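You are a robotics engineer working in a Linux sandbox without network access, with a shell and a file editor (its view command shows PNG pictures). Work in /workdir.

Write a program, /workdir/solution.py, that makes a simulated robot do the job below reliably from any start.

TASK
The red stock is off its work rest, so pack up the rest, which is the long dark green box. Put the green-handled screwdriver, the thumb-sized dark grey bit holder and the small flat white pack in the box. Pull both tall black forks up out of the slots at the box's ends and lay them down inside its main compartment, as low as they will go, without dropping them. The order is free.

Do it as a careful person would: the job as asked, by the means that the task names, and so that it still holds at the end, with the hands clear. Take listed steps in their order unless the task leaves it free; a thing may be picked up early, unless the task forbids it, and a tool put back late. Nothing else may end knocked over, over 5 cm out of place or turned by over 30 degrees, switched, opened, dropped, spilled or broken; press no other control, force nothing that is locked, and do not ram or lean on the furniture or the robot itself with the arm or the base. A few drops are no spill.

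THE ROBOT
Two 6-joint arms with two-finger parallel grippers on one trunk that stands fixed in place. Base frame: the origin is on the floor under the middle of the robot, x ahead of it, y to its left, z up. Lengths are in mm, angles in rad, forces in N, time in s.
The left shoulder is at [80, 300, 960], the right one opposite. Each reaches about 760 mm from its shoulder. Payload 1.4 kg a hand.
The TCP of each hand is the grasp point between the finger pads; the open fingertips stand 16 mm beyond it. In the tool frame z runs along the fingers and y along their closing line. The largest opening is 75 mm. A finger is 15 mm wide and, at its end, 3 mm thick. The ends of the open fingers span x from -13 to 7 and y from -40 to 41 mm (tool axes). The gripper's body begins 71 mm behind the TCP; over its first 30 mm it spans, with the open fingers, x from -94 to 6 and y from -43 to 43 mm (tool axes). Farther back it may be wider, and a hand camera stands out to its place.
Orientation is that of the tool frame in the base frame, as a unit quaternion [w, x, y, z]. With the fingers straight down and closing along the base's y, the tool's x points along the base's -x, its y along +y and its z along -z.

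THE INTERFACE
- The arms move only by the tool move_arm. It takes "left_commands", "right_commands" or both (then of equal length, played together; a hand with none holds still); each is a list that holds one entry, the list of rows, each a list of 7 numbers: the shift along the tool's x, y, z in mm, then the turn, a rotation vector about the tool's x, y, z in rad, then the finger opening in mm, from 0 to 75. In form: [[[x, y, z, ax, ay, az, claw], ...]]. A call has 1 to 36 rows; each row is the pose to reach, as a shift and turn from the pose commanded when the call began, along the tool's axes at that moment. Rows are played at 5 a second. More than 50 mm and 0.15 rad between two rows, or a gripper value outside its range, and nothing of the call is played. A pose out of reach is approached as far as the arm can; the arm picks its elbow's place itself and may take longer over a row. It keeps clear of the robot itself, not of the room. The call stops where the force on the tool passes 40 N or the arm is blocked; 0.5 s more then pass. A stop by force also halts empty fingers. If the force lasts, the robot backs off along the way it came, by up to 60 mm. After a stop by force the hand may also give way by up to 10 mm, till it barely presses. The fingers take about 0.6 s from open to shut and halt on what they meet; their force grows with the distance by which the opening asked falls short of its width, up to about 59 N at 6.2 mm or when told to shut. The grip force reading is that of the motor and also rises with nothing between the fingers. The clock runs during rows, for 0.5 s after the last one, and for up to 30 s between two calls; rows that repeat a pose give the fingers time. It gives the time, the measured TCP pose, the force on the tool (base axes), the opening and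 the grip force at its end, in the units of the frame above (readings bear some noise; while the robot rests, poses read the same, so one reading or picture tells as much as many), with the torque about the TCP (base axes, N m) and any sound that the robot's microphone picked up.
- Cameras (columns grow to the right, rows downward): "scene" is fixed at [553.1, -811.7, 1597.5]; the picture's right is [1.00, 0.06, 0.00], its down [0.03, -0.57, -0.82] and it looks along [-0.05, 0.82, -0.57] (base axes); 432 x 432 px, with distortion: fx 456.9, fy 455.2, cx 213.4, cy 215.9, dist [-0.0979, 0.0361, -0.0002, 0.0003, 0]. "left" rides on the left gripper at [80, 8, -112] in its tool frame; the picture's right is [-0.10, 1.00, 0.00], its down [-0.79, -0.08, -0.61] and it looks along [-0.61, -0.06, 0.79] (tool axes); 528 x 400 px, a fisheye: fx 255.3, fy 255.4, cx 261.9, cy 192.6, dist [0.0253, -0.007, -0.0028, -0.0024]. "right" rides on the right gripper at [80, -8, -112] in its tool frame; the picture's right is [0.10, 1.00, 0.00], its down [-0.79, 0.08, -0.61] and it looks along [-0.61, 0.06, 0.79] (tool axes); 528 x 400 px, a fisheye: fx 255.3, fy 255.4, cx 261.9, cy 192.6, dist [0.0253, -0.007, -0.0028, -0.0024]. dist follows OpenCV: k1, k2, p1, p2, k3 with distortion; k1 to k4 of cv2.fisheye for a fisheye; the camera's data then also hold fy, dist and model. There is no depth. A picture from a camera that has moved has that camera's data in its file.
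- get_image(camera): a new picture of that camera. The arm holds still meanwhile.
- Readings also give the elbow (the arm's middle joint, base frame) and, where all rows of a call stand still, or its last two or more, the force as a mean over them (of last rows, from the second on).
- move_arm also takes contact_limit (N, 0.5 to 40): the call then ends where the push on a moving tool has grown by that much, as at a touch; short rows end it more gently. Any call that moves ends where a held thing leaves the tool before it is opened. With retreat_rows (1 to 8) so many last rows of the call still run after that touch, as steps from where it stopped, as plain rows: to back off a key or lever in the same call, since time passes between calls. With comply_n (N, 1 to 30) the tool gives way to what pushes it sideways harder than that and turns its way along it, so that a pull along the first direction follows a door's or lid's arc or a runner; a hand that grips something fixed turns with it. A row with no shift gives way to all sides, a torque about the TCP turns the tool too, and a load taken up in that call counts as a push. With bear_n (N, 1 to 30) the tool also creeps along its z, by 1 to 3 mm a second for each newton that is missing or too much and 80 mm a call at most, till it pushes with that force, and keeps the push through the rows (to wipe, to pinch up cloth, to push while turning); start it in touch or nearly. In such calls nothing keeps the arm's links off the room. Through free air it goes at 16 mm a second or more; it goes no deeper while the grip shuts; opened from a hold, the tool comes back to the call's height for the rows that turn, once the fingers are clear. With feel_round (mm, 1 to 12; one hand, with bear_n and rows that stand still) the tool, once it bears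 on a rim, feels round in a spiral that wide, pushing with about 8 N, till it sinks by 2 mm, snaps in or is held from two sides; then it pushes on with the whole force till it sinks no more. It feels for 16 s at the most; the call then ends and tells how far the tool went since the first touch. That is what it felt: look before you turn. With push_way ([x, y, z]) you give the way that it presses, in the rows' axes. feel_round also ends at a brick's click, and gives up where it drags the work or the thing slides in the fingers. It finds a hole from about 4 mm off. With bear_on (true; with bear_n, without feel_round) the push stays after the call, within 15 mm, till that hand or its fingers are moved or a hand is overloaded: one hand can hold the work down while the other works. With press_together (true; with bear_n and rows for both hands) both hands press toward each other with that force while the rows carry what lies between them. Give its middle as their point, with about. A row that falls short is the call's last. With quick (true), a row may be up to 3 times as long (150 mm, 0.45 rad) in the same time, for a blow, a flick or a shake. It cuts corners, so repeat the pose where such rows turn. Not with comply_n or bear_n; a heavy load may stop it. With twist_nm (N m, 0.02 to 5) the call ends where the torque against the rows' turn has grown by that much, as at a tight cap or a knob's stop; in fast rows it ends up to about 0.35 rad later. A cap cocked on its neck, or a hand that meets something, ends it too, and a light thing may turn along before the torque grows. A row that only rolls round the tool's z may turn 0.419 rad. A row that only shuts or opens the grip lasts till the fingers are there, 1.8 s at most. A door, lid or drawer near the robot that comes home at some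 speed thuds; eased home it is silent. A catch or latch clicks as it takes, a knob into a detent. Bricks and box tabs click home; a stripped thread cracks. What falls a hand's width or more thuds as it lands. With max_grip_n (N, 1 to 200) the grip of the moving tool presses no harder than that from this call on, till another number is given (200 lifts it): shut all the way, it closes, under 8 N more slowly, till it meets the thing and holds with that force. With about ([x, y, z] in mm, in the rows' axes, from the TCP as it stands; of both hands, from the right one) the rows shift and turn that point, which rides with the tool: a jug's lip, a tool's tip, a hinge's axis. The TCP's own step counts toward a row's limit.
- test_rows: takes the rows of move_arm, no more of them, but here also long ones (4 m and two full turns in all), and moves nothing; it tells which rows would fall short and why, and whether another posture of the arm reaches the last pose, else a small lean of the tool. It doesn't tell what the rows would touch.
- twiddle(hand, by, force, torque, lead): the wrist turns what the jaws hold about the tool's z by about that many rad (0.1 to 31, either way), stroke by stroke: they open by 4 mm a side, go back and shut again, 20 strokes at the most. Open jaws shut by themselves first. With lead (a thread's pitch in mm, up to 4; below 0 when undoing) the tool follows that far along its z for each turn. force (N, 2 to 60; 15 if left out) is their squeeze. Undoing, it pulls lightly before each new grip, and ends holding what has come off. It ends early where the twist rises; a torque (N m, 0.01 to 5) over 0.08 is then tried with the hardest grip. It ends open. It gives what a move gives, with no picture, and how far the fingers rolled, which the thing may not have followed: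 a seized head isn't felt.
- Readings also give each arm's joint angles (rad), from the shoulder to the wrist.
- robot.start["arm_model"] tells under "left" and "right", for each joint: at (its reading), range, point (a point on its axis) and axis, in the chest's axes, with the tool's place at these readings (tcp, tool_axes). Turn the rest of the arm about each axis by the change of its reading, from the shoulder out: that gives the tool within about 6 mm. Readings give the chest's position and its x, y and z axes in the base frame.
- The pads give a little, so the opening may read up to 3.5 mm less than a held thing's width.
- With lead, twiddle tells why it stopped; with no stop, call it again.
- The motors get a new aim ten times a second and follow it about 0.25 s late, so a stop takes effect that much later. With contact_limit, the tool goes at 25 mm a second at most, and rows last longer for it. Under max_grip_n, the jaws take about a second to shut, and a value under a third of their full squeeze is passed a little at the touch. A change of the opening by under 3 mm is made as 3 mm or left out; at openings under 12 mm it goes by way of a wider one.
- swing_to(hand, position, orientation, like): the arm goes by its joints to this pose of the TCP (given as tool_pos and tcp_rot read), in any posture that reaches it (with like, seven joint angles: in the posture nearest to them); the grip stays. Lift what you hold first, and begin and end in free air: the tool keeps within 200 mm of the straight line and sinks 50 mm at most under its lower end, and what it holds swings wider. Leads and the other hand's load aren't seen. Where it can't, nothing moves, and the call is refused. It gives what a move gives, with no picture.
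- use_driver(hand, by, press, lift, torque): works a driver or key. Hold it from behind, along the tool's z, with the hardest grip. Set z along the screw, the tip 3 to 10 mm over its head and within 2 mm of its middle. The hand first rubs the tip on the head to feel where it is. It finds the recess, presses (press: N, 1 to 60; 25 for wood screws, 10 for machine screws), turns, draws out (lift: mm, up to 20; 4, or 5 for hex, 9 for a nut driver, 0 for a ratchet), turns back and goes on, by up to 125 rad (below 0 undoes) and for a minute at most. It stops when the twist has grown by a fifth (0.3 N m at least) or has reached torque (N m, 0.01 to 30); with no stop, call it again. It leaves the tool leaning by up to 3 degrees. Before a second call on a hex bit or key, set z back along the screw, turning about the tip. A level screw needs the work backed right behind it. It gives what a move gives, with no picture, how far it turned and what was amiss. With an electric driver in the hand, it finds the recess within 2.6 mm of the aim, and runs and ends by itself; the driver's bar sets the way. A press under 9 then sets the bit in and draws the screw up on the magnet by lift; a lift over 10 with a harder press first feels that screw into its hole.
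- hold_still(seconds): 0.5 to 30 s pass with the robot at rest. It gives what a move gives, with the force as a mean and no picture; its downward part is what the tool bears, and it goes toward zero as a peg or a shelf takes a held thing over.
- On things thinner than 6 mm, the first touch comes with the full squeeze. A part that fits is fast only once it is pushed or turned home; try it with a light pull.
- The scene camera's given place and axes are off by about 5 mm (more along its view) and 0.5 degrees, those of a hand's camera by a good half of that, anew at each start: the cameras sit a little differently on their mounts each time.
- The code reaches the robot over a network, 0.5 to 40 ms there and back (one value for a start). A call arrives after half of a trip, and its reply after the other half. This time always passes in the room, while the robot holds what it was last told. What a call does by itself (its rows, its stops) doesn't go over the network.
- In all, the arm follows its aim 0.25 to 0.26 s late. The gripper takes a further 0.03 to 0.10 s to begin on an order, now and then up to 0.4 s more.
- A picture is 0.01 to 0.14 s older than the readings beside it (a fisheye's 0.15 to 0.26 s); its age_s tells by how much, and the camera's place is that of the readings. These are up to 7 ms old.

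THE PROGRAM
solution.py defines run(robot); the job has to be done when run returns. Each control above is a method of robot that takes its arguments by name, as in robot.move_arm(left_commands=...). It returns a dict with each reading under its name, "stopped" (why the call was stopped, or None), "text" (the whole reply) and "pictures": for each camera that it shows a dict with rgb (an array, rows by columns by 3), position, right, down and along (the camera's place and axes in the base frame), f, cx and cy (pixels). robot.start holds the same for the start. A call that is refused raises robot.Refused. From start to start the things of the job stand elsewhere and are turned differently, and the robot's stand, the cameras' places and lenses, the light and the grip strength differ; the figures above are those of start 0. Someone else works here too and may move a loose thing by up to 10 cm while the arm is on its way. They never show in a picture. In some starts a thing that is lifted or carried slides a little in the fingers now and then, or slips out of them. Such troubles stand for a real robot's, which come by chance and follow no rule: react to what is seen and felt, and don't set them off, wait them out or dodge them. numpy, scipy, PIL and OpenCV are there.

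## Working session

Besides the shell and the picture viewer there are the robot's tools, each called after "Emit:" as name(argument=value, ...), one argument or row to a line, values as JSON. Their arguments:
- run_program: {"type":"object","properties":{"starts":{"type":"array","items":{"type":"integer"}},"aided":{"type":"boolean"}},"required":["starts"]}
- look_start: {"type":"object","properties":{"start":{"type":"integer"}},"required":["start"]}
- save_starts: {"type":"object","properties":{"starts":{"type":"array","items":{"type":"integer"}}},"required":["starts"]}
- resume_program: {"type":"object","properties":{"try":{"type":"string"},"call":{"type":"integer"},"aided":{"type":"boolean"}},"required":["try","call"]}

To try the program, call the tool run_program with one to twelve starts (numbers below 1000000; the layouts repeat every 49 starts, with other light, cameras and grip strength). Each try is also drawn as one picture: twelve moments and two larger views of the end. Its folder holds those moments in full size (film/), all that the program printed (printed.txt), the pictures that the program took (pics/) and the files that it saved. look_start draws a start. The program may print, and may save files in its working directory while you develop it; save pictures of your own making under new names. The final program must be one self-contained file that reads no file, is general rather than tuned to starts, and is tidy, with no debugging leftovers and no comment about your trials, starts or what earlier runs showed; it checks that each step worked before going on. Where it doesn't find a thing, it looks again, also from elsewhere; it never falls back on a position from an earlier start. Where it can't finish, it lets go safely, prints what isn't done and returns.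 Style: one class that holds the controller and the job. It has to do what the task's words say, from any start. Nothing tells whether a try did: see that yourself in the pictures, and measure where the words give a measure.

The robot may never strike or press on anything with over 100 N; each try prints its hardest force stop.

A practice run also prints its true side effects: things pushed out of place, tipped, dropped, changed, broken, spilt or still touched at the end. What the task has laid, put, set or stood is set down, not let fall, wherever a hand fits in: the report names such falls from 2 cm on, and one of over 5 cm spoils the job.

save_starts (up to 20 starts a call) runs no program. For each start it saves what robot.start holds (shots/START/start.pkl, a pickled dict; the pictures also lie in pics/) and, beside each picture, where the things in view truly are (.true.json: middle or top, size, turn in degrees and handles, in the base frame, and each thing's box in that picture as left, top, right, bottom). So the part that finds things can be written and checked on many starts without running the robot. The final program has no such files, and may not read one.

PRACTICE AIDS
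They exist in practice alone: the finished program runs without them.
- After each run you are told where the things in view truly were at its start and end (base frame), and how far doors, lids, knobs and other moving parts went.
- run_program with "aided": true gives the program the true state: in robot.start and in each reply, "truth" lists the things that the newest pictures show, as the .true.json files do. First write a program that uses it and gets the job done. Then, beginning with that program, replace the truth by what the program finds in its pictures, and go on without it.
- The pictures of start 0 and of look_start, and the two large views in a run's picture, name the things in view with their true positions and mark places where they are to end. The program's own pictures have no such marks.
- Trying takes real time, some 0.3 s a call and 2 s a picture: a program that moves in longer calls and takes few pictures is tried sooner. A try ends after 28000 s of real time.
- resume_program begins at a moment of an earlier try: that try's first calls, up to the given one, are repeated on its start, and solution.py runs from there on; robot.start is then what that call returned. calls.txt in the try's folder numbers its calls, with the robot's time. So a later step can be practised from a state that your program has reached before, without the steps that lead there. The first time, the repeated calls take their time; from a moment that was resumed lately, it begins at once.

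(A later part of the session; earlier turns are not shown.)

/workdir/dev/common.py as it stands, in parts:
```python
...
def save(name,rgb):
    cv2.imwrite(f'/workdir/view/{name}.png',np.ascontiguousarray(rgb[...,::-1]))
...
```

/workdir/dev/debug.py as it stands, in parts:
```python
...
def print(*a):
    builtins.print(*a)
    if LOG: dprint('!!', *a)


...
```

Emit:
run_program(
  starts=[503783,621304,414800,484149,408116,282743,567342,862668,479808,331571,901804,101912],
  aided=false,
)

```text
start 503783: the program ran to its end; ended at 913 s after 459 calls; force stops 0; side effects: none; picture: runs/031_start503783/film.png
truly, at the start (base frame, mm): green hex driver middle [421.0, 286.0, 911.0], turned -90.0 degrees; green range box middle [680.0, 110.0, 957.0], turned -90.0 degrees; grey bit holder middle [479.0, -9.0, 926.0], turned 80.0 degrees; white patch pack middle [493.0, -143.0, 925.0], turned 45.0 degrees; narrow rest fork middle [678.0, -150.0, 1065.0], turned -90.0 degrees; wide rest fork middle [678.0, 363.0, 1059.0], turned -90.0 degrees; yellow rag middle [490.0, 565.0, 946.0], its own corners [[479.0, 496.0, 933.0], [476.0, 615.0, 902.0], [509.0, 614.0, 901.0], [538.0, 538.0, 972.0]], 42% lying open; bore solvent bottle middle [500.0, 550.0, 940.0], turned -90.0 degrees; top tool unit drawer middle [612.0, 515.0, 779.0], slid to 0.0 (shut 0.0, open 475.0); job card middle [672.0, 680.0, 900.0], its own corners [[631.0, 741.0, 900.0], [637.0, 615.0, 900.0], [713.0, 619.0, 900.0], [707.0, 745.0, 900.0]], 100% lying open; steel parts tray middle [700.0, -370.0, 909.0], turned -94.0 degrees; right counter cupboard door middle [414.0, -382.0, 511.0], turned to 0.0 degrees (shut 0.0, open 108.0); second tool unit drawer middle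 [612.0, 515.0, 635.0], slid to 0.0 (shut 0.0, open 475.0)
truly, at the end (base frame, mm): green hex driver middle [774.0, 51.0, 923.0], turned 4.0 degrees; green range box middle [682.0, 110.0, 957.0], turned -90.0 degrees; grey bit holder middle [619.0, 247.0, 938.0], turned 58.0 degrees; white patch pack middle [628.0, 186.0, 937.0], turned 90.0 degrees; narrow rest fork middle [719.0, -6.0, 949.0], turned 126.0 degrees; wide rest fork middle [706.0, -4.0, 924.0], turned -49.0 degrees; yellow rag middle [490.0, 565.0, 946.0], its own corners [[479.0, 496.0, 933.0], [476.0, 615.0, 902.0], [509.0, 614.0, 901.0], [538.0, 538.0, 972.0]], 42% lying open; bore solvent bottle middle [500.0, 550.0, 940.0], turned -90.0 degrees
truly, parts that move: top tool unit drawer slides from 0 (shut) to 475 (open) mm: 0 at the start, 0 to 0 on the way, 0 at the end; right counter cupboard door turns from 0 (shut) to 108 (open) degrees: 0 at the start, 0 to 0 on the way, 0 at the end; second tool unit drawer slides from 0 (shut) to 475 (open) mm: 0 at the start, 0 to 0 on the way, 0 at the end; oil spray button slides from 0 (shut) to 3 (open) mm: -0 at the start, -0 to -0 on the way, -0 at the end; left counter cupboard door turns from 0 (shut) to 108 (open) degrees: 0 at the start, 0 to 0 on the way, 0 at the end
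All is packed.

start 621304: the program ran to its end; ended at 1027 s after 522 calls; force stops 0; side effects: none; picture: runs/031_start621304/film.png
truly, at the start (base frame, mm): green hex driver middle [421.0, 286.0, 911.0], turned -90.0 degrees; green range box middle [680.0, 110.0, 957.0], turned -90.0 degrees; grey bit holder middle [417.0, 130.0, 926.0], turned -89.0 degrees; white patch pack middle [482.0, 18.0, 925.0], turned -104.0 degrees; narrow rest fork middle [678.0, -150.0, 1065.0], turned -90.0 degrees; wide rest fork middle [678.0, 363.0, 1059.0], turned -90.0 degrees; yellow rag middle [490.0, 565.0, 946.0], its own corners [[479.0, 496.0, 933.0], [476.0, 615.0, 902.0], [509.0, 614.0, 901.0], [538.0, 538.0, 972.0]], 42% lying open; bore solvent bottle middle [500.0, 550.0, 940.0], turned -90.0 degrees; top tool unit drawer middle [612.0, 515.0, 779.0], slid to 0.0 (shut 0.0, open 475.0); right counter cupboard door middle [414.0, -382.0, 511.0], turned to 0.0 degrees (shut 0.0, open 108.0); steel parts tray middle [700.0, -370.0, 909.0], turned -94.0 degrees; job card middle [672.0, 680.0, 900.0], its own corners [[631.0, 741.0, 900.0], [637.0, 615.0, 900.0], [713.0, 619.0, 900.0], [707.0, 745.0, 900.0]], 100% lying open; second tool unit drawer middle [612.0, 515.0, 635.0], slid to 0.0 (shut 0.0, open 475.0)
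truly, at the end (base frame, mm): green hex driver middle [775.0, -14.0, 923.0], turned 2.0 degrees; green range box middle [680.0, 110.0, 957.0], turned -90.0 degrees; grey bit holder middle [617.0, 256.0, 938.0], turned 17.0 degrees; white patch pack middle [613.0, 218.0, 937.0], turned -90.0 degrees; narrow rest fork middle [722.0, -3.0, 949.0], turned 136.0 degrees; wide rest fork middle [709.0, 0.0, 924.0], turned -55.0 degrees; yellow rag middle [490.0, 565.0, 946.0], its own corners [[479.0, 496.0, 933.0], [476.0, 615.0, 902.0], [509.0, 614.0, 901.0], [538.0, 538.0, 972.0]], 42% lying open; bore solvent bottle middle [500.0, 550.0, 940.0], turned -90.0 degrees
truly, parts that move: top tool unit drawer slides from 0 (shut) to 475 (open) mm: 0 at the start, 0 to 0 on the way, 0 at the end; right counter cupboard door turns from 0 (shut) to 108 (open) degrees: 0 at the start, 0 to 0 on the way, 0 at the end; second tool unit drawer slides from 0 (shut) to 475 (open) mm: 0 at the start, 0 to 0 on the way, 0 at the end; oil spray button slides from 0 (shut) to 3 (open) mm: -0 at the start, -0 to -0 on the way, -0 at the end; left counter cupboard door turns from 0 (shut) to 108 (open) degrees: 0 at the start, 0 to 0 on the way, 0 at the end
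All is packed.

start 414800: the program ran to its end; ended at 1043 s after 542 calls; force stops 0; side effects: none; picture: runs/031_start414800/film.png
truly, at the start (base frame, mm): green hex driver middle [421.0, 86.0, 911.0], turned -90.0 degrees; green range box middle [680.0, -90.0, 957.0], turned -90.0 degrees; grey bit holder middle [387.0, -106.0, 926.0], turned 102.0 degrees; white patch pack middle [417.0, -164.0, 925.0], turned -61.0 degrees; narrow rest fork middle [678.0, -350.0, 1065.0], turned -90.0 degrees; wide rest fork middle [678.0, 163.0, 1059.0], turned -90.0 degrees; yellow rag middle [490.0, 365.0, 946.0], its own corners [[479.0, 296.0, 933.0], [476.0, 415.0, 902.0], [509.0, 414.0, 901.0], [538.0, 338.0, 972.0]], 42% lying open; bore solvent bottle middle [500.0, 350.0, 940.0], turned -90.0 degrees; top tool unit drawer middle [612.0, 315.0, 779.0], slid to 0.0 (shut 0.0, open 475.0); second tool unit drawer middle [612.0, 315.0, 635.0], slid to 0.0 (shut 0.0, open 475.0); left counter cupboard door middle [414.0, -186.0, 511.0], turned to 0.0 degrees (shut 0.0, open 108.0); job card middle [672.0, 480.0, 900.0], its own corners [[631.0, 541.0, 900.0], [637.0, 415.0, 900.0], [713.0, 419.0, 900.0], [707.0, 545.0, 900.0]], 100% lying open; white degreaser can middle [698.0, -93.0, 938.0], turned -64.0 degrees
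truly, at the end (base frame, mm): green hex driver middle [775.0, -244.0, 923.0], turned -178.0 degrees; green range box middle [680.0, -90.0, 957.0], turned -90.0 degrees; grey bit holder middle [629.0, 58.0, 938.0], turned 158.0 degrees; white patch pack middle [629.0, -62.0, 937.0], turned 7.0 degrees; narrow rest fork middle [714.0, -205.0, 949.0], turned -52.0 degrees; wide rest fork middle [698.0, -206.0, 924.0], turned 132.0 degrees; yellow rag middle [490.0, 365.0, 946.0], its own corners [[479.0, 296.0, 933.0], [476.0, 415.0, 902.0], [509.0, 414.0, 901.0], [538.0, 338.0, 972.0]], 42% lying open; bore solvent bottle middle [500.0, 350.0, 940.0], turned -90.0 degrees
truly, parts that move: top tool unit drawer slides from 0 (shut) to 475 (open) mm: 0 at the start, 0 to 0 on the way, 0 at the end; second tool unit drawer slides from 0 (shut) to 475 (open) mm: 0 at the start, 0 to 0 on the way, 0 at the end; left counter cupboard door turns from 0 (shut) to 108 (open) degrees: 0 at the start, 0 to 0 on the way, 0 at the end; oil spray button slides from 0 (shut) to 3 (open) mm: -0 at the start, -0 to -0 on the way, -0 at the end
All is packed.

start 484149: the program ran to its end; ended at 963 s after 480 calls; force stops 0; side effects: none; picture: runs/031_start484149/film.png
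truly, at the start (base frame, mm): green hex driver middle [421.0, 86.0, 911.0], turned -90.0 degrees; green range box middle [680.0, -90.0, 957.0], turned -90.0 degrees; grey bit holder middle [421.0, -136.0, 926.0], turned -5.0 degrees; white patch pack middle [408.0, -210.0, 925.0], turned 48.0 degrees; narrow rest fork middle [678.0, -350.0, 1065.0], turned -90.0 degrees; wide rest fork middle [678.0, 163.0, 1059.0], turned -90.0 degrees; yellow rag middle [490.0, 365.0, 946.0], its own corners [[479.0, 296.0, 933.0], [476.0, 415.0, 902.0], [509.0, 414.0, 901.0], [538.0, 338.0, 972.0]], 42% lying open; bore solvent bottle middle [500.0, 350.0, 940.0], turned -90.0 degrees; top tool unit drawer middle [612.0, 315.0, 779.0], slid to 0.0 (shut 0.0, open 475.0); second tool unit drawer middle [612.0, 315.0, 635.0], slid to 0.0 (shut 0.0, open 475.0); left counter cupboard door middle [414.0, -186.0, 511.0], turned to 0.0 degrees (shut 0.0, open 108.0); job card middle [672.0, 480.0, 900.0], its own corners [[631.0, 541.0, 900.0], [637.0, 415.0, 900.0], [713.0, 419.0, 900.0], [707.0, 545.0, 900.0]], 100% lying open; white degreaser can middle [698.0, -93.0, 938.0], turned -64.0 degrees
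truly, at the end (base frame, mm): green hex driver middle [775.0, -232.0, 923.0], turned 163.0 degrees; green range box middle [681.0, -90.0, 957.0], turned -90.0 degrees; grey bit holder middle [634.0, 55.0, 938.0], turned 40.0 degrees; white patch pack middle [633.0, -9.0, 937.0], turned 97.0 degrees; narrow rest fork middle [710.0, -194.0, 949.0], turned -97.0 degrees; wide rest fork middle [707.0, -199.0, 924.0], turned 76.0 degrees; yellow rag middle [490.0, 365.0, 946.0], its own corners [[479.0, 296.0, 933.0], [476.0, 415.0, 902.0], [509.0, 414.0, 901.0], [538.0, 338.0, 972.0]], 42% lying open; bore solvent bottle middle [500.0, 350.0, 940.0], turned -90.0 degrees
truly, parts that move: top tool unit drawer slides from 0 (shut) to 475 (open) mm: 0 at the start, 0 to 0 on the way, 0 at the end; second tool unit drawer slides from 0 (shut) to 475 (open) mm: 0 at the start, 0 to 0 on the way, 0 at the end; left counter cupboard door turns from 0 (shut) to 108 (open) degrees: 0 at the start, 0 to 0 on the way, 0 at the end; oil spray button slides from 0 (shut) to 3 (open) mm: -0 at the start, -0 to -0 on the way, -0 at the end
All is packed.

start 408116: the program ran to its end; ended at 1000 s after 512 calls; force stops 0; side effects: none; picture: runs/031_start408116/film.png
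truly, at the start (base frame, mm): green hex driver middle [371.0, 286.0, 911.0], turned -90.0 degrees; green range box middle [630.0, 110.0, 957.0], turned -90.0 degrees; grey bit holder middle [453.0, 130.0, 926.0], turned -149.0 degrees; white patch pack middle [465.0, 25.0, 925.0], turned -19.0 degrees; narrow rest fork middle [628.0, -150.0, 1065.0], turned -90.0 degrees; wide rest fork middle [628.0, 363.0, 1059.0], turned -90.0 degrees; bore solvent bottle middle [450.0, 550.0, 940.0], turned -90.0 degrees; yellow rag middle [440.0, 565.0, 946.0], its own corners [[429.0, 496.0, 933.0], [426.0, 615.0, 902.0], [459.0, 614.0, 901.0], [488.0, 538.0, 972.0]], 42% lying open; gun oil spray can middle [634.0, 226.0, 942.0], turned -3.0 degrees; barrelled rifle action middle [402.0, -847.0, 919.0], turned -90.0 degrees; red rifle stock middle [509.0, -742.0, 923.0], turned -90.0 degrees; oil spray button middle [630.0, 146.0, 942.0], slid to -0.0 (shut 0.0, open 3.0); white degreaser can middle [648.0, 107.0, 938.0], turned -64.0 degrees; flat black jag case middle [706.0, 241.0, 923.0], turned -90.0 degrees; top tool unit drawer middle [562.0, 515.0, 779.0], slid to 0.0 (shut 0.0, open 475.0); degreaser cap middle [695.0, 130.0, 938.0], turned -64.0 degrees
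truly, at the end (base frame, mm): green hex driver middle [726.0, -24.0, 923.0], turned 178.0 degrees; green range box middle [631.0, 110.0, 957.0], turned -90.0 degrees; grey bit holder middle [561.0, 201.0, 938.0], turned -150.0 degrees; white patch pack middle [576.0, 253.0, 937.0], turned -4.0 degrees; narrow rest fork middle [670.0, -3.0, 949.0], turned 117.0 degrees; wide rest fork middle [658.0, -5.0, 924.0], turned -52.0 degrees; yellow rag middle [440.0, 565.0, 946.0], its own corners [[429.0, 496.0, 933.0], [426.0, 615.0, 902.0], [459.0, 614.0, 901.0], [488.0, 538.0, 972.0]], 42% lying open; bore solvent bottle middle [450.0, 550.0, 940.0], turned -90.0 degrees
truly, parts that move: oil spray button slides from 0 (shut) to 3 (open) mm: -0 at the start, -0 to -0 on the way, -0 at the end; top tool unit drawer slides from 0 (shut) to 475 (open) mm: 0 at the start, 0 to 0 on the way, 0 at the end; second tool unit drawer slides from 0 (shut) to 475 (open) mm: 0 at the start, 0 to 0 on the way, 0 at the end; left counter cupboard door turns from 0 (shut) to 108 (open) degrees: 0 at the start, 0 to 0 on the way, 0 at the end
All is packed.

start 282743: the program ran to its end; ended at 1102 s after 555 calls; force stops 0; side effects: none; picture: runs/031_start282743/film.png
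truly, at the start (base frame, mm): green hex driver middle [371.0, 136.0, 911.0], turned -90.0 degrees; green range box middle [630.0, -40.0, 957.0], turned -90.0 degrees; grey bit holder middle [435.0, 74.0, 926.0], turned 58.0 degrees; white patch pack middle [465.0, -269.0, 925.0], turned 92.0 degrees; narrow rest fork middle [628.0, -300.0, 1065.0], turned -90.0 degrees; wide rest fork middle [628.0, 213.0, 1059.0], turned -90.0 degrees; yellow rag middle [440.0, 415.0, 946.0], its own corners [[429.0, 346.0, 933.0], [426.0, 465.0, 902.0], [459.0, 464.0, 901.0], [488.0, 388.0, 972.0]], 42% lying open; bore solvent bottle middle [450.0, 400.0, 940.0], turned -90.0 degrees; top tool unit drawer middle [562.0, 365.0, 779.0], slid to 0.0 (shut 0.0, open 475.0); gun oil spray can middle [634.0, 76.0, 942.0], turned -3.0 degrees; job card middle [622.0, 530.0, 900.0], its own corners [[581.0, 591.0, 900.0], [587.0, 465.0, 900.0], [663.0, 469.0, 900.0], [657.0, 595.0, 900.0]], 100% lying open; steel parts tray middle [650.0, -520.0, 909.0], turned -94.0 degrees
truly, at the end (base frame, mm): green hex driver middle [725.0, -164.0, 923.0], turned -178.0 degrees; green range box middle [630.0, -40.0, 957.0], turned -90.0 degrees; grey bit holder middle [565.0, 104.0, 938.0], turned 145.0 degrees; white patch pack middle [579.0, 40.0, 937.0], turned -177.0 degrees; narrow rest fork middle [652.0, -145.0, 949.0], turned -84.0 degrees; wide rest fork middle [656.0, -145.0, 924.0], turned 90.0 degrees; yellow rag middle [440.0, 415.0, 946.0], its own corners [[429.0, 346.0, 933.0], [426.0, 465.0, 902.0], [459.0, 464.0, 901.0], [488.0, 388.0, 972.0]], 42% lying open; bore solvent bottle middle [450.0, 400.0, 940.0], turned -90.0 degrees
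truly, parts that move: top tool unit drawer slides from 0 (shut) to 475 (open) mm: 0 at the start, 0 to 0 on the way, 0 at the end; oil spray button slides from 0 (shut) to 3 (open) mm: -0 at the start, -0 to -0 on the way, -0 at the end
All is packed.

start 567342: the program ran to its end; ended at 859 s after 400 calls; force stops 2, the hardest at 40 N; side effects: none; picture: runs/031_start567342/film.png
truly, at the start (base frame, mm): green hex driver middle [421.0, 286.0, 911.0], turned -90.0 degrees; green range box middle [680.0, 110.0, 957.0], turned -90.0 degrees; grey bit holder middle [456.0, 87.0, 926.0], turned 155.0 degrees; white patch pack middle [497.0, -26.0, 925.0], turned -66.0 degrees; narrow rest fork middle [678.0, -150.0, 1065.0], turned -90.0 degrees; wide rest fork middle [678.0, 363.0, 1059.0], turned -90.0 degrees; yellow rag middle [490.0, 565.0, 946.0], its own corners [[479.0, 496.0, 933.0], [476.0, 615.0, 902.0], [509.0, 614.0, 901.0], [538.0, 538.0, 972.0]], 42% lying open; bore solvent bottle middle [500.0, 550.0, 940.0], turned -90.0 degrees; top tool unit drawer middle [612.0, 515.0, 779.0], slid to 0.0 (shut 0.0, open 475.0); job card middle [672.0, 680.0, 900.0], its own corners [[631.0, 741.0, 900.0], [637.0, 615.0, 900.0], [713.0, 619.0, 900.0], [707.0, 745.0, 900.0]], 100% lying open; right counter cupboard door middle [414.0, -382.0, 511.0], turned to 0.0 degrees (shut 0.0, open 108.0); steel parts tray middle [700.0, -370.0, 909.0], turned -94.0 degrees; second tool unit drawer middle [612.0, 515.0, 635.0], slid to 0.0 (shut 0.0, open 475.0)
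truly, at the end (base frame, mm): green hex driver middle [773.0, 18.0, 923.0], turned 1.0 degrees; green range box middle [680.0, 110.0, 957.0], turned -90.0 degrees; grey bit holder middle [610.0, 256.0, 938.0], turned 148.0 degrees; white patch pack middle [622.0, 142.0, 937.0], turned -91.0 degrees; narrow rest fork middle [735.0, -9.0, 969.0], turned 152.0 degrees; wide rest fork middle [698.0, -6.0, 954.0], turned -28.0 degrees; yellow rag middle [490.0, 565.0, 946.0], its own corners [[479.0, 496.0, 933.0], [476.0, 615.0, 902.0], [509.0, 614.0, 901.0], [538.0, 538.0, 972.0]], 42% lying open; bore solvent bottle middle [500.0, 550.0, 940.0], turned -90.0 degrees
truly, parts that move: top tool unit drawer slides from 0 (shut) to 475 (open) mm: 0 at the start, 0 to 0 on the way, 0 at the end; right counter cupboard door turns from 0 (shut) to 108 (open) degrees: 0 at the start, 0 to 0 on the way, 0 at the end; second tool unit drawer slides from 0 (shut) to 475 (open) mm: 0 at the start, 0 to 0 on the way, 0 at the end; oil spray button slides from 0 (shut) to 3 (open) mm: -0 at the start, -0 to -0 on the way, -0 at the end; left counter cupboard door turns from 0 (shut) to 108 (open) degrees: 0 at the start, 0 to 0 on the way, 0 at the end
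making room: the fingers did not close on it
making room: it is no longer where it was
making room: it is no longer where it was
making room: it is no longer where it was
narrow fork: it is in the box, but not all below the rim
All is packed.

start 862668: the program ran to its end; ended at 1123 s after 569 calls; force stops 1, the hardest at 40 N; side effects: none; picture: runs/031_start862668/film.png
truly, at the start (base frame, mm): green hex driver middle [421.0, 86.0, 911.0], turned -90.0 degrees; green range box middle [680.0, -90.0, 957.0], turned -90.0 degrees; grey bit holder middle [401.0, -87.0, 926.0], turned -20.0 degrees; white patch pack middle [404.0, -250.0, 925.0], turned 46.0 degrees; narrow rest fork middle [678.0, -350.0, 1065.0], turned -90.0 degrees; wide rest fork middle [678.0, 163.0, 1059.0], turned -90.0 degrees; yellow rag middle [490.0, 365.0, 946.0], its own corners [[479.0, 296.0, 933.0], [476.0, 415.0, 902.0], [509.0, 414.0, 901.0], [538.0, 338.0, 972.0]], 42% lying open; bore solvent bottle middle [500.0, 350.0, 940.0], turned -90.0 degrees; top tool unit drawer middle [612.0, 315.0, 779.0], slid to 0.0 (shut 0.0, open 475.0); second tool unit drawer middle [612.0, 315.0, 635.0], slid to 0.0 (shut 0.0, open 475.0); job card middle [672.0, 480.0, 900.0], its own corners [[631.0, 541.0, 900.0], [637.0, 415.0, 900.0], [713.0, 419.0, 900.0], [707.0, 545.0, 900.0]], 100% lying open; left counter cupboard door middle [414.0, -186.0, 511.0], turned to 0.0 degrees (shut 0.0, open 108.0); right counter cupboard door middle [414.0, -582.0, 511.0], turned to 0.0 degrees (shut 0.0, open 108.0)
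truly, at the end (base frame, mm): green hex driver middle [775.0, -231.0, 923.0], turned -177.0 degrees; green range box middle [680.0, -90.0, 957.0], turned -90.0 degrees; grey bit holder middle [627.0, 47.0, 938.0], turned 84.0 degrees; white patch pack middle [628.0, -23.0, 937.0], turned 97.0 degrees; narrow rest fork middle [700.0, -207.0, 949.0], turned -72.0 degrees; wide rest fork middle [700.0, -200.0, 924.0], turned 114.0 degrees; yellow rag middle [490.0, 365.0, 946.0], its own corners [[479.0, 296.0, 933.0], [476.0, 415.0, 902.0], [509.0, 414.0, 901.0], [538.0, 338.0, 972.0]], 42% lying open; bore solvent bottle middle [500.0, 350.0, 940.0], turned -90.0 degrees
truly, parts that move: top tool unit drawer slides from 0 (shut) to 475 (open) mm: 0 at the start, 0 to 0 on the way, 0 at the end; second tool unit drawer slides from 0 (shut) to 475 (open) mm: 0 at the start, 0 to 0 on the way, 0 at the end; left counter cupboard door turns from 0 (shut) to 108 (open) degrees: 0 at the start, 0 to 0 on the way, 0 at the end; right counter cupboard door turns from 0 (shut) to 108 (open) degrees: 0 at the start, 0 to 0 on the way, 0 at the end; oil spray button slides from 0 (shut) to 3 (open) mm: -0 at the start, -0 to -0 on the way, -0 at the end
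narrow fork: it was set down in the box, but does not show there
All is packed.

start 479808: the program ran to its end; ended at 1049 s after 545 calls; force stops 0; side effects: none; picture: runs/031_start479808/film.png
truly, at the start (base frame, mm): green hex driver middle [371.0, 136.0, 911.0], turned -90.0 degrees; green range box middle [630.0, -40.0, 957.0], turned -90.0 degrees; grey bit holder middle [446.0, 32.0, 926.0], turned -136.0 degrees; white patch pack middle [338.0, -180.0, 925.0], turned -19.0 degrees; narrow rest fork middle [628.0, -300.0, 1065.0], turned -90.0 degrees; wide rest fork middle [628.0, 213.0, 1059.0], turned -90.0 degrees; yellow rag middle [440.0, 415.0, 946.0], its own corners [[429.0, 346.0, 933.0], [426.0, 465.0, 902.0], [459.0, 464.0, 901.0], [488.0, 388.0, 972.0]], 42% lying open; bore solvent bottle middle [450.0, 400.0, 940.0], turned -90.0 degrees; top tool unit drawer middle [562.0, 365.0, 779.0], slid to 0.0 (shut 0.0, open 475.0); gun oil spray can middle [634.0, 76.0, 942.0], turned -3.0 degrees; job card middle [622.0, 530.0, 900.0], its own corners [[581.0, 591.0, 900.0], [587.0, 465.0, 900.0], [663.0, 469.0, 900.0], [657.0, 595.0, 900.0]], 100% lying open; steel parts tray middle [650.0, -520.0, 909.0], turned -94.0 degrees
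truly, at the end (base frame, mm): green hex driver middle [725.0, -180.0, 923.0], turned -176.0 degrees; green range box middle [630.0, -40.0, 957.0], turned -90.0 degrees; grey bit holder middle [567.0, 100.0, 938.0], turned -137.0 degrees; white patch pack middle [574.0, 41.0, 937.0], turned -6.0 degrees; narrow rest fork middle [661.0, -159.0, 949.0], turned 130.0 degrees; wide rest fork middle [656.0, -156.0, 924.0], turned 124.0 degrees; yellow rag middle [440.0, 415.0, 946.0], its own corners [[429.0, 346.0, 933.0], [426.0, 465.0, 902.0], [459.0, 464.0, 901.0], [488.0, 388.0, 972.0]], 42% lying open; bore solvent bottle middle [450.0, 400.0, 940.0], turned -90.0 degrees
truly, parts that move: top tool unit drawer slides from 0 (shut) to 475 (open) mm: 0 at the start, 0 to 0 on the way, 0 at the end; oil spray button slides from 0 (shut) to 3 (open) mm: -0 at the start, -0 to -0 on the way, -0 at the end; second tool unit drawer slides from 0 (shut) to 475 (open) mm: 0 at the start, 0 to 0 on the way, 0 at the end; left counter cupboard door turns from 0 (shut) to 108 (open) degrees: 0 at the start, 0 to 0 on the way, 0 at the end
All is packed.

start 331571: the program ran to its end; ended at 1222 s after 616 calls; force stops 0; side effects: none; picture: runs/031_start331571/film.png
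truly, at the start (base frame, mm): green hex driver middle [421.0, 186.0, 911.0], turned -90.0 degrees; green range box middle [680.0, 10.0, 957.0], turned -90.0 degrees; grey bit holder middle [477.0, 121.0, 926.0], turned 105.0 degrees; white patch pack middle [444.0, -33.0, 925.0], turned -37.0 degrees; narrow rest fork middle [678.0, -250.0, 1065.0], turned -90.0 degrees; wide rest fork middle [678.0, 263.0, 1059.0], turned -90.0 degrees; bore solvent bottle middle [500.0, 450.0, 940.0], turned -90.0 degrees; yellow rag middle [490.0, 465.0, 946.0], its own corners [[479.0, 396.0, 933.0], [476.0, 515.0, 902.0], [509.0, 514.0, 901.0], [538.0, 438.0, 972.0]], 42% lying open; top tool unit drawer middle [612.0, 415.0, 779.0], slid to 0.0 (shut 0.0, open 475.0); second tool unit drawer middle [612.0, 415.0, 635.0], slid to 0.0 (shut 0.0, open 475.0); gun oil spray can middle [684.0, 126.0, 942.0], turned -3.0 degrees; steel parts tray middle [700.0, -470.0, 909.0], turned -94.0 degrees; right counter cupboard door middle [414.0, -482.0, 511.0], turned to 0.0 degrees (shut 0.0, open 108.0); left counter cupboard door middle [414.0, -86.0, 511.0], turned to 0.0 degrees (shut 0.0, open 108.0)
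truly, at the end (base frame, mm): green hex driver middle [768.0, -82.0, 923.0], turned -174.0 degrees; green range box middle [680.0, 10.0, 957.0], turned -90.0 degrees; grey bit holder middle [620.0, 154.0, 938.0], turned 40.0 degrees; white patch pack middle [620.0, 104.0, 937.0], turned 0.0 degrees; narrow rest fork middle [712.0, -96.0, 962.0], turned -89.0 degrees; wide rest fork middle [701.0, -110.0, 924.0], turned 131.0 degrees; yellow rag middle [490.0, 465.0, 946.0], its own corners [[479.0, 396.0, 933.0], [476.0, 515.0, 902.0], [509.0, 514.0, 901.0], [538.0, 438.0, 972.0]], 42% lying open; bore solvent bottle middle [500.0, 450.0, 940.0], turned -90.0 degrees
truly, parts that move: top tool unit drawer slides from 0 (shut) to 475 (open) mm: 0 at the start, 0 to 0 on the way, 0 at the end; second tool unit drawer slides from 0 (shut) to 475 (open) mm: 0 at the start, 0 to 0 on the way, 0 at the end; right counter cupboard door turns from 0 (shut) to 108 (open) degrees: 0 at the start, 0 to 0 on the way, 0 at the end; left counter cupboard door turns from 0 (shut) to 108 (open) degrees: 0 at the start, 0 to 0 on the way, 0 at the end; oil spray button slides from 0 (shut) to 3 (open) mm: -0 at the start, -0 to -0 on the way, -0 at the end; ink pad lid turns from 0 (shut) to 150 (open) degrees: 150 at the start, 150 to 150 on the way, 150 at the end
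All is packed.

start 901804: the program ran to its end; ended at 985 s after 497 calls; force stops 0; side effects: none; picture: runs/031_start901804/film.png
truly, at the start (base frame, mm): green hex driver middle [421.0, 286.0, 911.0], turned -90.0 degrees; green range box middle [680.0, 110.0, 957.0], turned -90.0 degrees; grey bit holder middle [516.0, 46.0, 926.0], turned -129.0 degrees; white patch pack middle [416.0, -112.0, 925.0], turned 84.0 degrees; narrow rest fork middle [678.0, -150.0, 1065.0], turned -90.0 degrees; wide rest fork middle [678.0, 363.0, 1059.0], turned -90.0 degrees; yellow rag middle [490.0, 565.0, 946.0], its own corners [[479.0, 496.0, 933.0], [476.0, 615.0, 902.0], [509.0, 614.0, 901.0], [538.0, 538.0, 972.0]], 42% lying open; bore solvent bottle middle [500.0, 550.0, 940.0], turned -90.0 degrees; top tool unit drawer middle [612.0, 515.0, 779.0], slid to 0.0 (shut 0.0, open 475.0); job card middle [672.0, 680.0, 900.0], its own corners [[631.0, 741.0, 900.0], [637.0, 615.0, 900.0], [713.0, 619.0, 900.0], [707.0, 745.0, 900.0]], 100% lying open; right counter cupboard door middle [414.0, -382.0, 511.0], turned to 0.0 degrees (shut 0.0, open 108.0); steel parts tray middle [700.0, -370.0, 909.0], turned -94.0 degrees; second tool unit drawer middle [612.0, 515.0, 635.0], slid to 0.0 (shut 0.0, open 475.0)
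truly, at the end (base frame, mm): green hex driver middle [773.0, 41.0, 923.0], turned 1.0 degrees; green range box middle [680.0, 110.0, 957.0], turned -90.0 degrees; grey bit holder middle [609.0, 251.0, 938.0], turned -133.0 degrees; white patch pack middle [623.0, 205.0, 937.0], turned 93.0 degrees; narrow rest fork middle [719.0, -2.0, 949.0], turned 146.0 degrees; wide rest fork middle [703.0, -3.0, 924.0], turned -47.0 degrees; yellow rag middle [490.0, 565.0, 946.0], its own corners [[479.0, 496.0, 933.0], [476.0, 615.0, 902.0], [509.0, 614.0, 901.0], [538.0, 538.0, 972.0]], 42% lying open; bore solvent bottle middle [500.0, 550.0, 940.0], turned -90.0 degrees
truly, parts that move: top tool unit drawer slides from 0 (shut) to 475 (open) mm: 0 at the start, 0 to 0 on the way, 0 at the end; right counter cupboard door turns from 0 (shut) to 108 (open) degrees: 0 at the start, 0 to 0 on the way, 0 at the end; second tool unit drawer slides from 0 (shut) to 475 (open) mm: 0 at the start, 0 to 0 on the way, 0 at the end; oil spray button slides from 0 (shut) to 3 (open) mm: -0 at the start, -0 to -0 on the way, -0 at the end; left counter cupboard door turns from 0 (shut) to 108 (open) degrees: 0 at the start, 0 to 0 on the way, 0 at the end
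All is packed.

start 101912: the program ran to its end; ended at 1132 s after 562 calls; force stops 0; side effects: none; picture: runs/031_start101912/film.png
truly, at the start (base frame, mm): green hex driver middle [421.0, 286.0, 911.0], turned -90.0 degrees; green range box middle [680.0, 110.0, 957.0], turned -90.0 degrees; grey bit holder middle [519.0, -26.0, 926.0], turned 90.0 degrees; white patch pack middle [443.0, 93.0, 925.0], turned 121.0 degrees; narrow rest fork middle [678.0, -150.0, 1065.0], turned -90.0 degrees; wide rest fork middle [678.0, 363.0, 1059.0], turned -90.0 degrees; yellow rag middle [490.0, 565.0, 946.0], its own corners [[479.0, 496.0, 933.0], [476.0, 615.0, 902.0], [509.0, 614.0, 901.0], [538.0, 538.0, 972.0]], 42% lying open; bore solvent bottle middle [500.0, 550.0, 940.0], turned -90.0 degrees; top tool unit drawer middle [612.0, 515.0, 779.0], slid to 0.0 (shut 0.0, open 475.0); right counter cupboard door middle [414.0, -382.0, 511.0], turned to 0.0 degrees (shut 0.0, open 108.0); steel parts tray middle [700.0, -370.0, 909.0], turned -94.0 degrees; job card middle [672.0, 680.0, 900.0], its own corners [[631.0, 741.0, 900.0], [637.0, 615.0, 900.0], [713.0, 619.0, 900.0], [707.0, 745.0, 900.0]], 100% lying open; second tool unit drawer middle [612.0, 515.0, 635.0], slid to 0.0 (shut 0.0, open 475.0)
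truly, at the end (base frame, mm): green hex driver middle [767.0, 36.0, 923.0], turned 6.0 degrees; green range box middle [680.0, 110.0, 957.0], turned -90.0 degrees; grey bit holder middle [612.0, 186.0, 938.0], turned 84.0 degrees; white patch pack middle [614.0, 241.0, 937.0], turned -180.0 degrees; narrow rest fork middle [717.0, 1.0, 949.0], turned 150.0 degrees; wide rest fork middle [697.0, -6.0, 924.0], turned -46.0 degrees; yellow rag middle [490.0, 565.0, 946.0], its own corners [[479.0, 496.0, 933.0], [476.0, 615.0, 902.0], [509.0, 614.0, 901.0], [538.0, 538.0, 972.0]], 42% lying open; bore solvent bottle middle [500.0, 550.0, 940.0], turned -90.0 degrees
truly, parts that move: top tool unit drawer slides from 0 (shut) to 475 (open) mm: 0 at the start, 0 to 0 on the way, 0 at the end; right counter cupboard door turns from 0 (shut) to 108 (open) degrees: 0 at the start, 0 to 0 on the way, 0 at the end; second tool unit drawer slides from 0 (shut) to 475 (open) mm: 0 at the start, 0 to 0 on the way, 0 at the end; oil spray button slides from 0 (shut) to 3 (open) mm: -0 at the start, -0 to -0 on the way, -0 at the end; left counter cupboard door turns from 0 (shut) to 108 (open) degrees: 0 at the start, 0 to 0 on the way, 0 at the end
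All is packed.
```

```bash
cd /workdir && cp -r src src_031 && cp solution.py dev/final_031.py && ls runs/031_start567342 runs/031_start567342/pics | head -120 && sed -n 1,140p runs/031_start567342/calls.txt | cut -c1-220
```

```text
runs/031_start567342:
calls.txt
film
film.png
pics
printed.txt
solution.py

runs/031_start567342/pics:
000_left.json
000_left.png
000_right.json
000_right.png
000_scene.json
000_scene.png
001_scene.json
001_scene.png
012_left.json
012_left.png
016_left.json
016_left.png
020_left.json
020_left.png
024_left.json
024_left.png
028_left.json
028_left.png
032_left.json
032_left.png
038_left.json
038_left.png
043_right.json
043_right.png
047_right.json
047_right.png
051_right.json
051_right.png
055_right.json
055_right.png
059_right.json
059_right.png
063_right.json
063_right.png
068_right.json
068_right.png
071_scene.json
071_scene.png
076_left.json
076_left.png
077_scene.json
077_scene.png
109_left.json
109_left.png
110_scene.json
110_scene.png
118_left.json
118_left.png
119_scene.json
119_scene.png
127_left.json
127_left.png
128_scene.json
128_scene.png
132_right.json
132_right.png
137_right.json
137_right.png
142_left.json
142_left.png
147_left.json
147_left.png
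149_scene.json
149_scene.png
154_left.json
154_left.png
155_scene.json
155_scene.png
182_left.json
182_left.png
183_scene.json
183_scene.png
207_left.json
207_left.png
211_left.json
211_left.png
215_left.json
215_left.png
216_scene.json
216_scene.png
242_left.json
242_left.png
243_scene.json
243_scene.png
266_left.json
266_left.png
270_left.json
270_left.png
271_scene.json
271_scene.png
295_left.json
295_left.png
296_scene.json
296_scene.png
320_left.json
320_left.png
325_left.json
325_left.png
326_scene.json
326_scene.png
342_left.json
342_left.png
343_scene.json
343_scene.png
346_left.json
346_left.png
347_scene.json
347_scene.png
378_left.json
378_left.png
382_left.json
1 1.1 s get_image
2 4.4 s move_arm
3 6.4 s move_arm
4 7.5 s move_arm
5 9.5 s move_arm
6 12.0 s move_arm
7 16.1 s move_arm
8 17.3 s hold_still
9 17.3 s get_image
10 21.4 s move_arm
11 22.6 s hold_still
12 22.7 s get_image
13 27.8 s move_arm
14 29.0 s hold_still
15 29.1 s get_image
16 33.0 s move_arm
17 34.3 s hold_still
18 34.3 s get_image
19 39.4 s move_arm
20 40.6 s hold_still
21 40.6 s get_image
22 47.4 s move_arm
23 48.7 s hold_still
24 48.7 s get_image
25 54.2 s move_arm
26 58.8 s move_arm
27 60.0 s hold_still
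28 60.0 s get_image
29 67.0 s move_arm
30 69.5 s move_arm
31 70.7 s hold_still
32 70.8 s get_image
33 75.5 s move_arm
34 76.7 s hold_still
35 76.8 s get_image
36 82.1 s move_arm
37 83.3 s hold_still
38 83.3 s get_image
39 87.7 s move_arm
40 88.9 s hold_still
41 89.0 s get_image
42 94.4 s move_arm
43 95.7 s hold_still
44 95.7 s get_image
45 107.4 s move_arm
46 108.7 s hold_still
47 108.7 s get_image
48 114.7 s move_arm
49 119.3 s move_arm
50 120.5 s hold_still
51 120.5 s get_image
52 128.1 s move_arm
53 131.0 s get_image
54 159.4 s move_arm
55 166.0 s move_arm
56 167.2 s hold_still
57 167.3 s get_image
58 167.3 s get_image
59 169.1 s move_arm
60 170.3 s move_arm
61 171.6 s move_arm
62 173.0 s move_arm
63 174.1 s move_arm
64 175.2 s move_arm
65 176.8 s hold_still
66 177.9 s move_arm
67 179.3 s move_arm
68 180.5 s move_arm
69 181.7 s move_arm
70 182.5 s move_arm
71 183.8 s move_arm
72 186.8 s move_arm
73 187.9 s move_arm
74 189.1 s move_arm
75 190.2 s move_arm
76 191.2 s move_arm
77 192.5 s move_arm
78 193.7 s move_arm
79 195.0 s move_arm
80 199.8 s move_arm
81 200.9 s move_arm
82 202.1 s move_arm
83 207.3 s move_arm
84 213.3 s move_arm
85 214.5 s hold_still
86 214.6 s get_image
87 214.6 s get_image
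88 219.8 s move_arm
89 221.0 s move_arm
90 222.1 s move_arm
91 227.7 s move_arm
92 233.6 s move_arm
93 234.8 s hold_still
94 234.8 s get_image
95 234.9 s get_image
96 240.2 s move_arm
97 241.4 s move_arm
98 242.5 s move_arm
99 247.4 s move_arm
100 253.2 s move_arm
101 254.5 s hold_still
102 254.5 s get_image
103 254.6 s get_image
104 259.8 s move_arm
105 264.3 s move_arm
106 265.6 s hold_still
107 265.6 s get_image
108 272.0 s move_arm
109 277.6 s move_arm
110 278.8 s hold_still
111 278.8 s get_image
112 286.6 s move_arm
113 293.6 s move_arm
114 294.8 s hold_still
115 294.9 s get_image
116 300.5 s move_arm
117 305.6 s move_arm
118 306.9 s hold_still
119 306.9 s get_image
120 311.3 s move_arm
121 311.3 s get_image
122 343.3 s move_arm
123 347.6 s move_arm
124 348.9 s hold_still
125 348.9 s get_image
126 349.0 s get_image
127 350.4 s move_arm
128 351.5 s move_arm
129 352.9 s move_arm
130 354.2 s move_arm
131 355.6 s move_arm
132 356.9 s move_arm
133 358.4 s move_arm
134 359.5 s move_arm
135 360.9 s move_arm
136 362.0 s move_arm
137 363.0 s move_arm
138 365.3 s move_arm
139 369.1 s move_arm
140 370.5 s move_arm
```

View /workdir/runs/031_start567342/film.png

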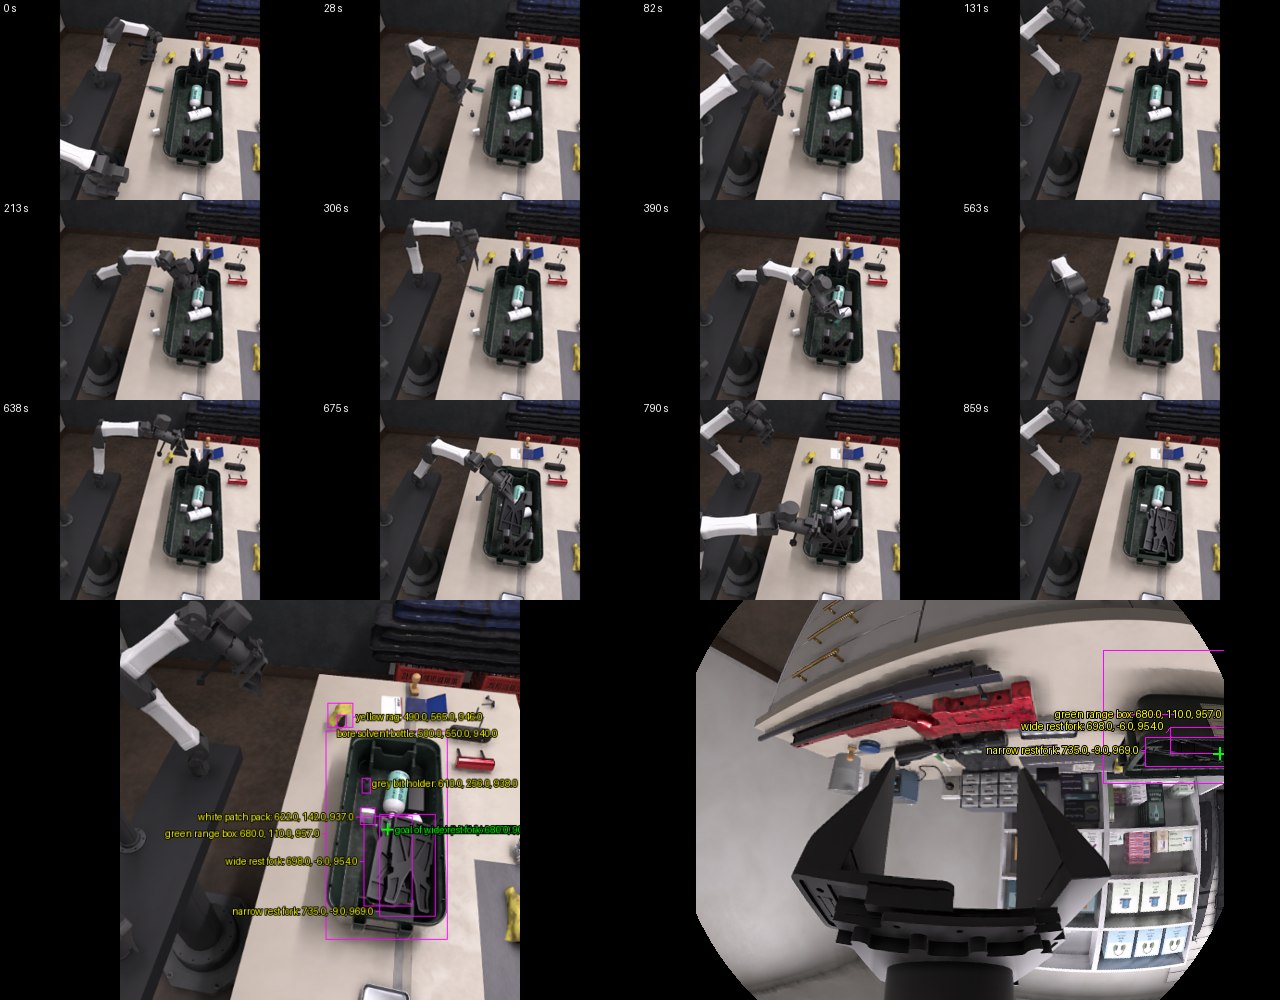

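View /workdir/runs/031_start331571/film.png

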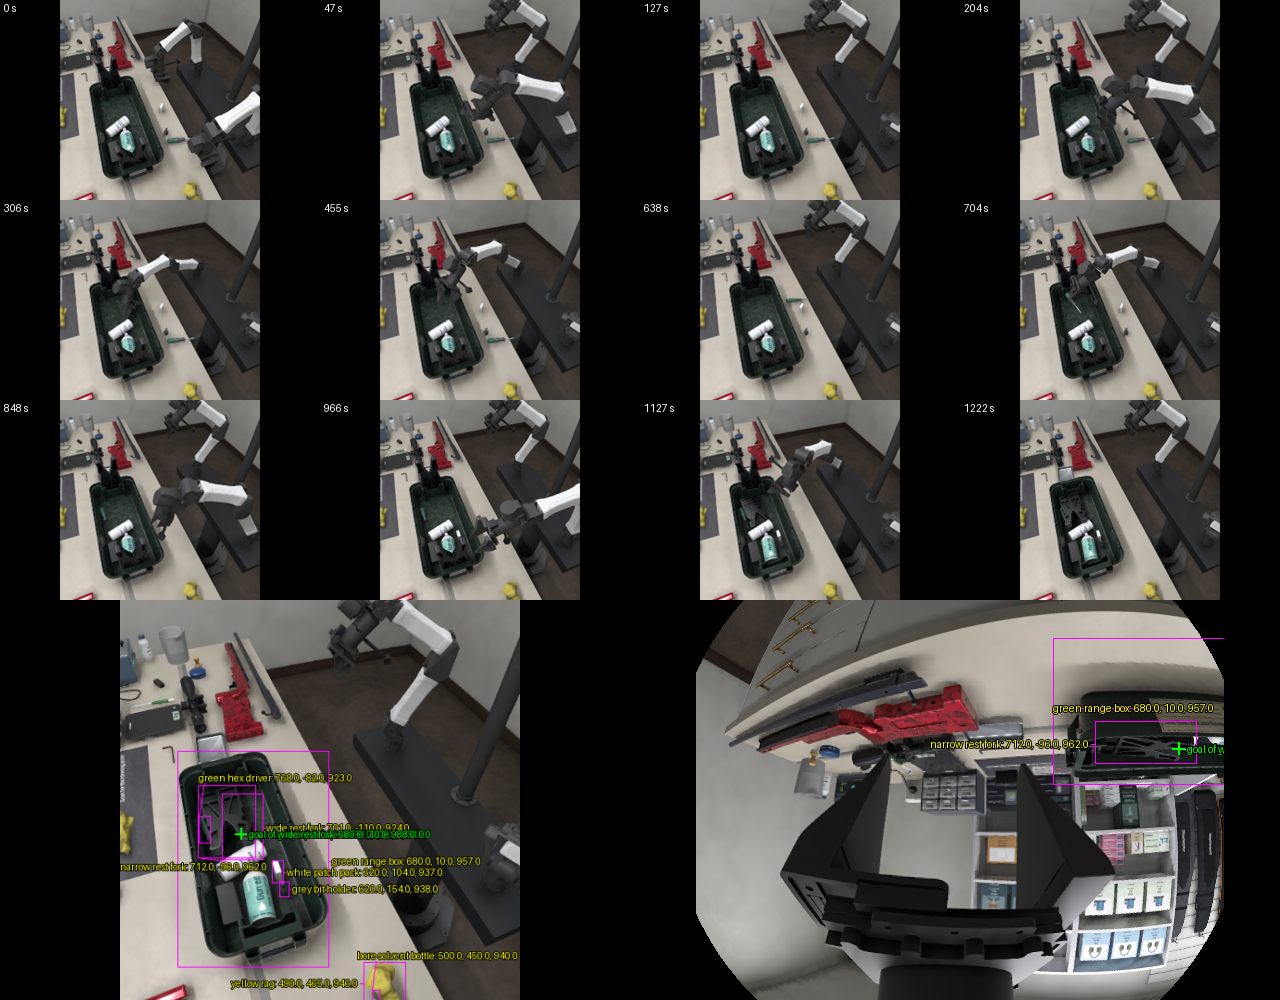

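```bash
cd /workdir && python3 - <<'EOF'
from PIL import Image
def sheet(run, names, out, cols=3):
    ims=[Image.open(f'runs/{run}/pics/{n}.png').convert('RGB').resize((528,400) if 'scene' not in n else (400,400)) for n in names]
    W=Image.new('RGB',(528*cols,400*((len(ims)+cols-1)//cols)))
    for i,m in enumerate(ims): W.paste(m,(528*(i%cols),400*(i//cols)))
    W.save('view/'+out)
sheet('031_start567342',['076_left','077_scene','109_left','110_scene','118_left','127_left'],'a.png')
import os
print(sorted(os.listdir('runs/031_start331571/pics'))[1::2][-45:])
EOF
tail -8 runs/031_start331571/calls.txt; cat runs/031_start567342/printed.txt
```

```text
['278_scene.png', '283_left.png', '284_scene.png', '309_left.png', '310_scene.png', '339_right.png', '342_right.png', '346_left.png', '349_left.png', '352_scene.png', '356_right.png', '357_scene.png', '382_right.png', '383_scene.png', '410_right.png', '413_right.png', '418_left.png', '419_scene.png', '442_left.png', '443_scene.png', '468_left.png', '472_left.png', '476_left.png', '477_scene.png', '501_left.png', '502_scene.png', '525_left.png', '530_left.png', '531_scene.png', '548_left.png', '549_scene.png', '556_right.png', '557_scene.png', '574_right.png', '575_scene.png', '578_right.png', '579_scene.png', '606_right.png', '611_right.png', '612_scene.png', '627_right.png', '628_scene.png', '631_right.png', '632_scene.png', '660_right.png']
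609 1202.2 s move_arm
610 1203.4 s move_arm
611 1204.5 s move_arm
612 1205.7 s move_arm
613 1214.2 s move_arm
614 1215.4 s hold_still
615 1215.4 s get_image
616 1221.8 s move_arm
making room: the fingers did not close on it
making room: it is no longer where it was
making room: it is no longer where it was
making room: it is no longer where it was
narrow fork: it is in the box, but not all below the rim
All is packed.
```

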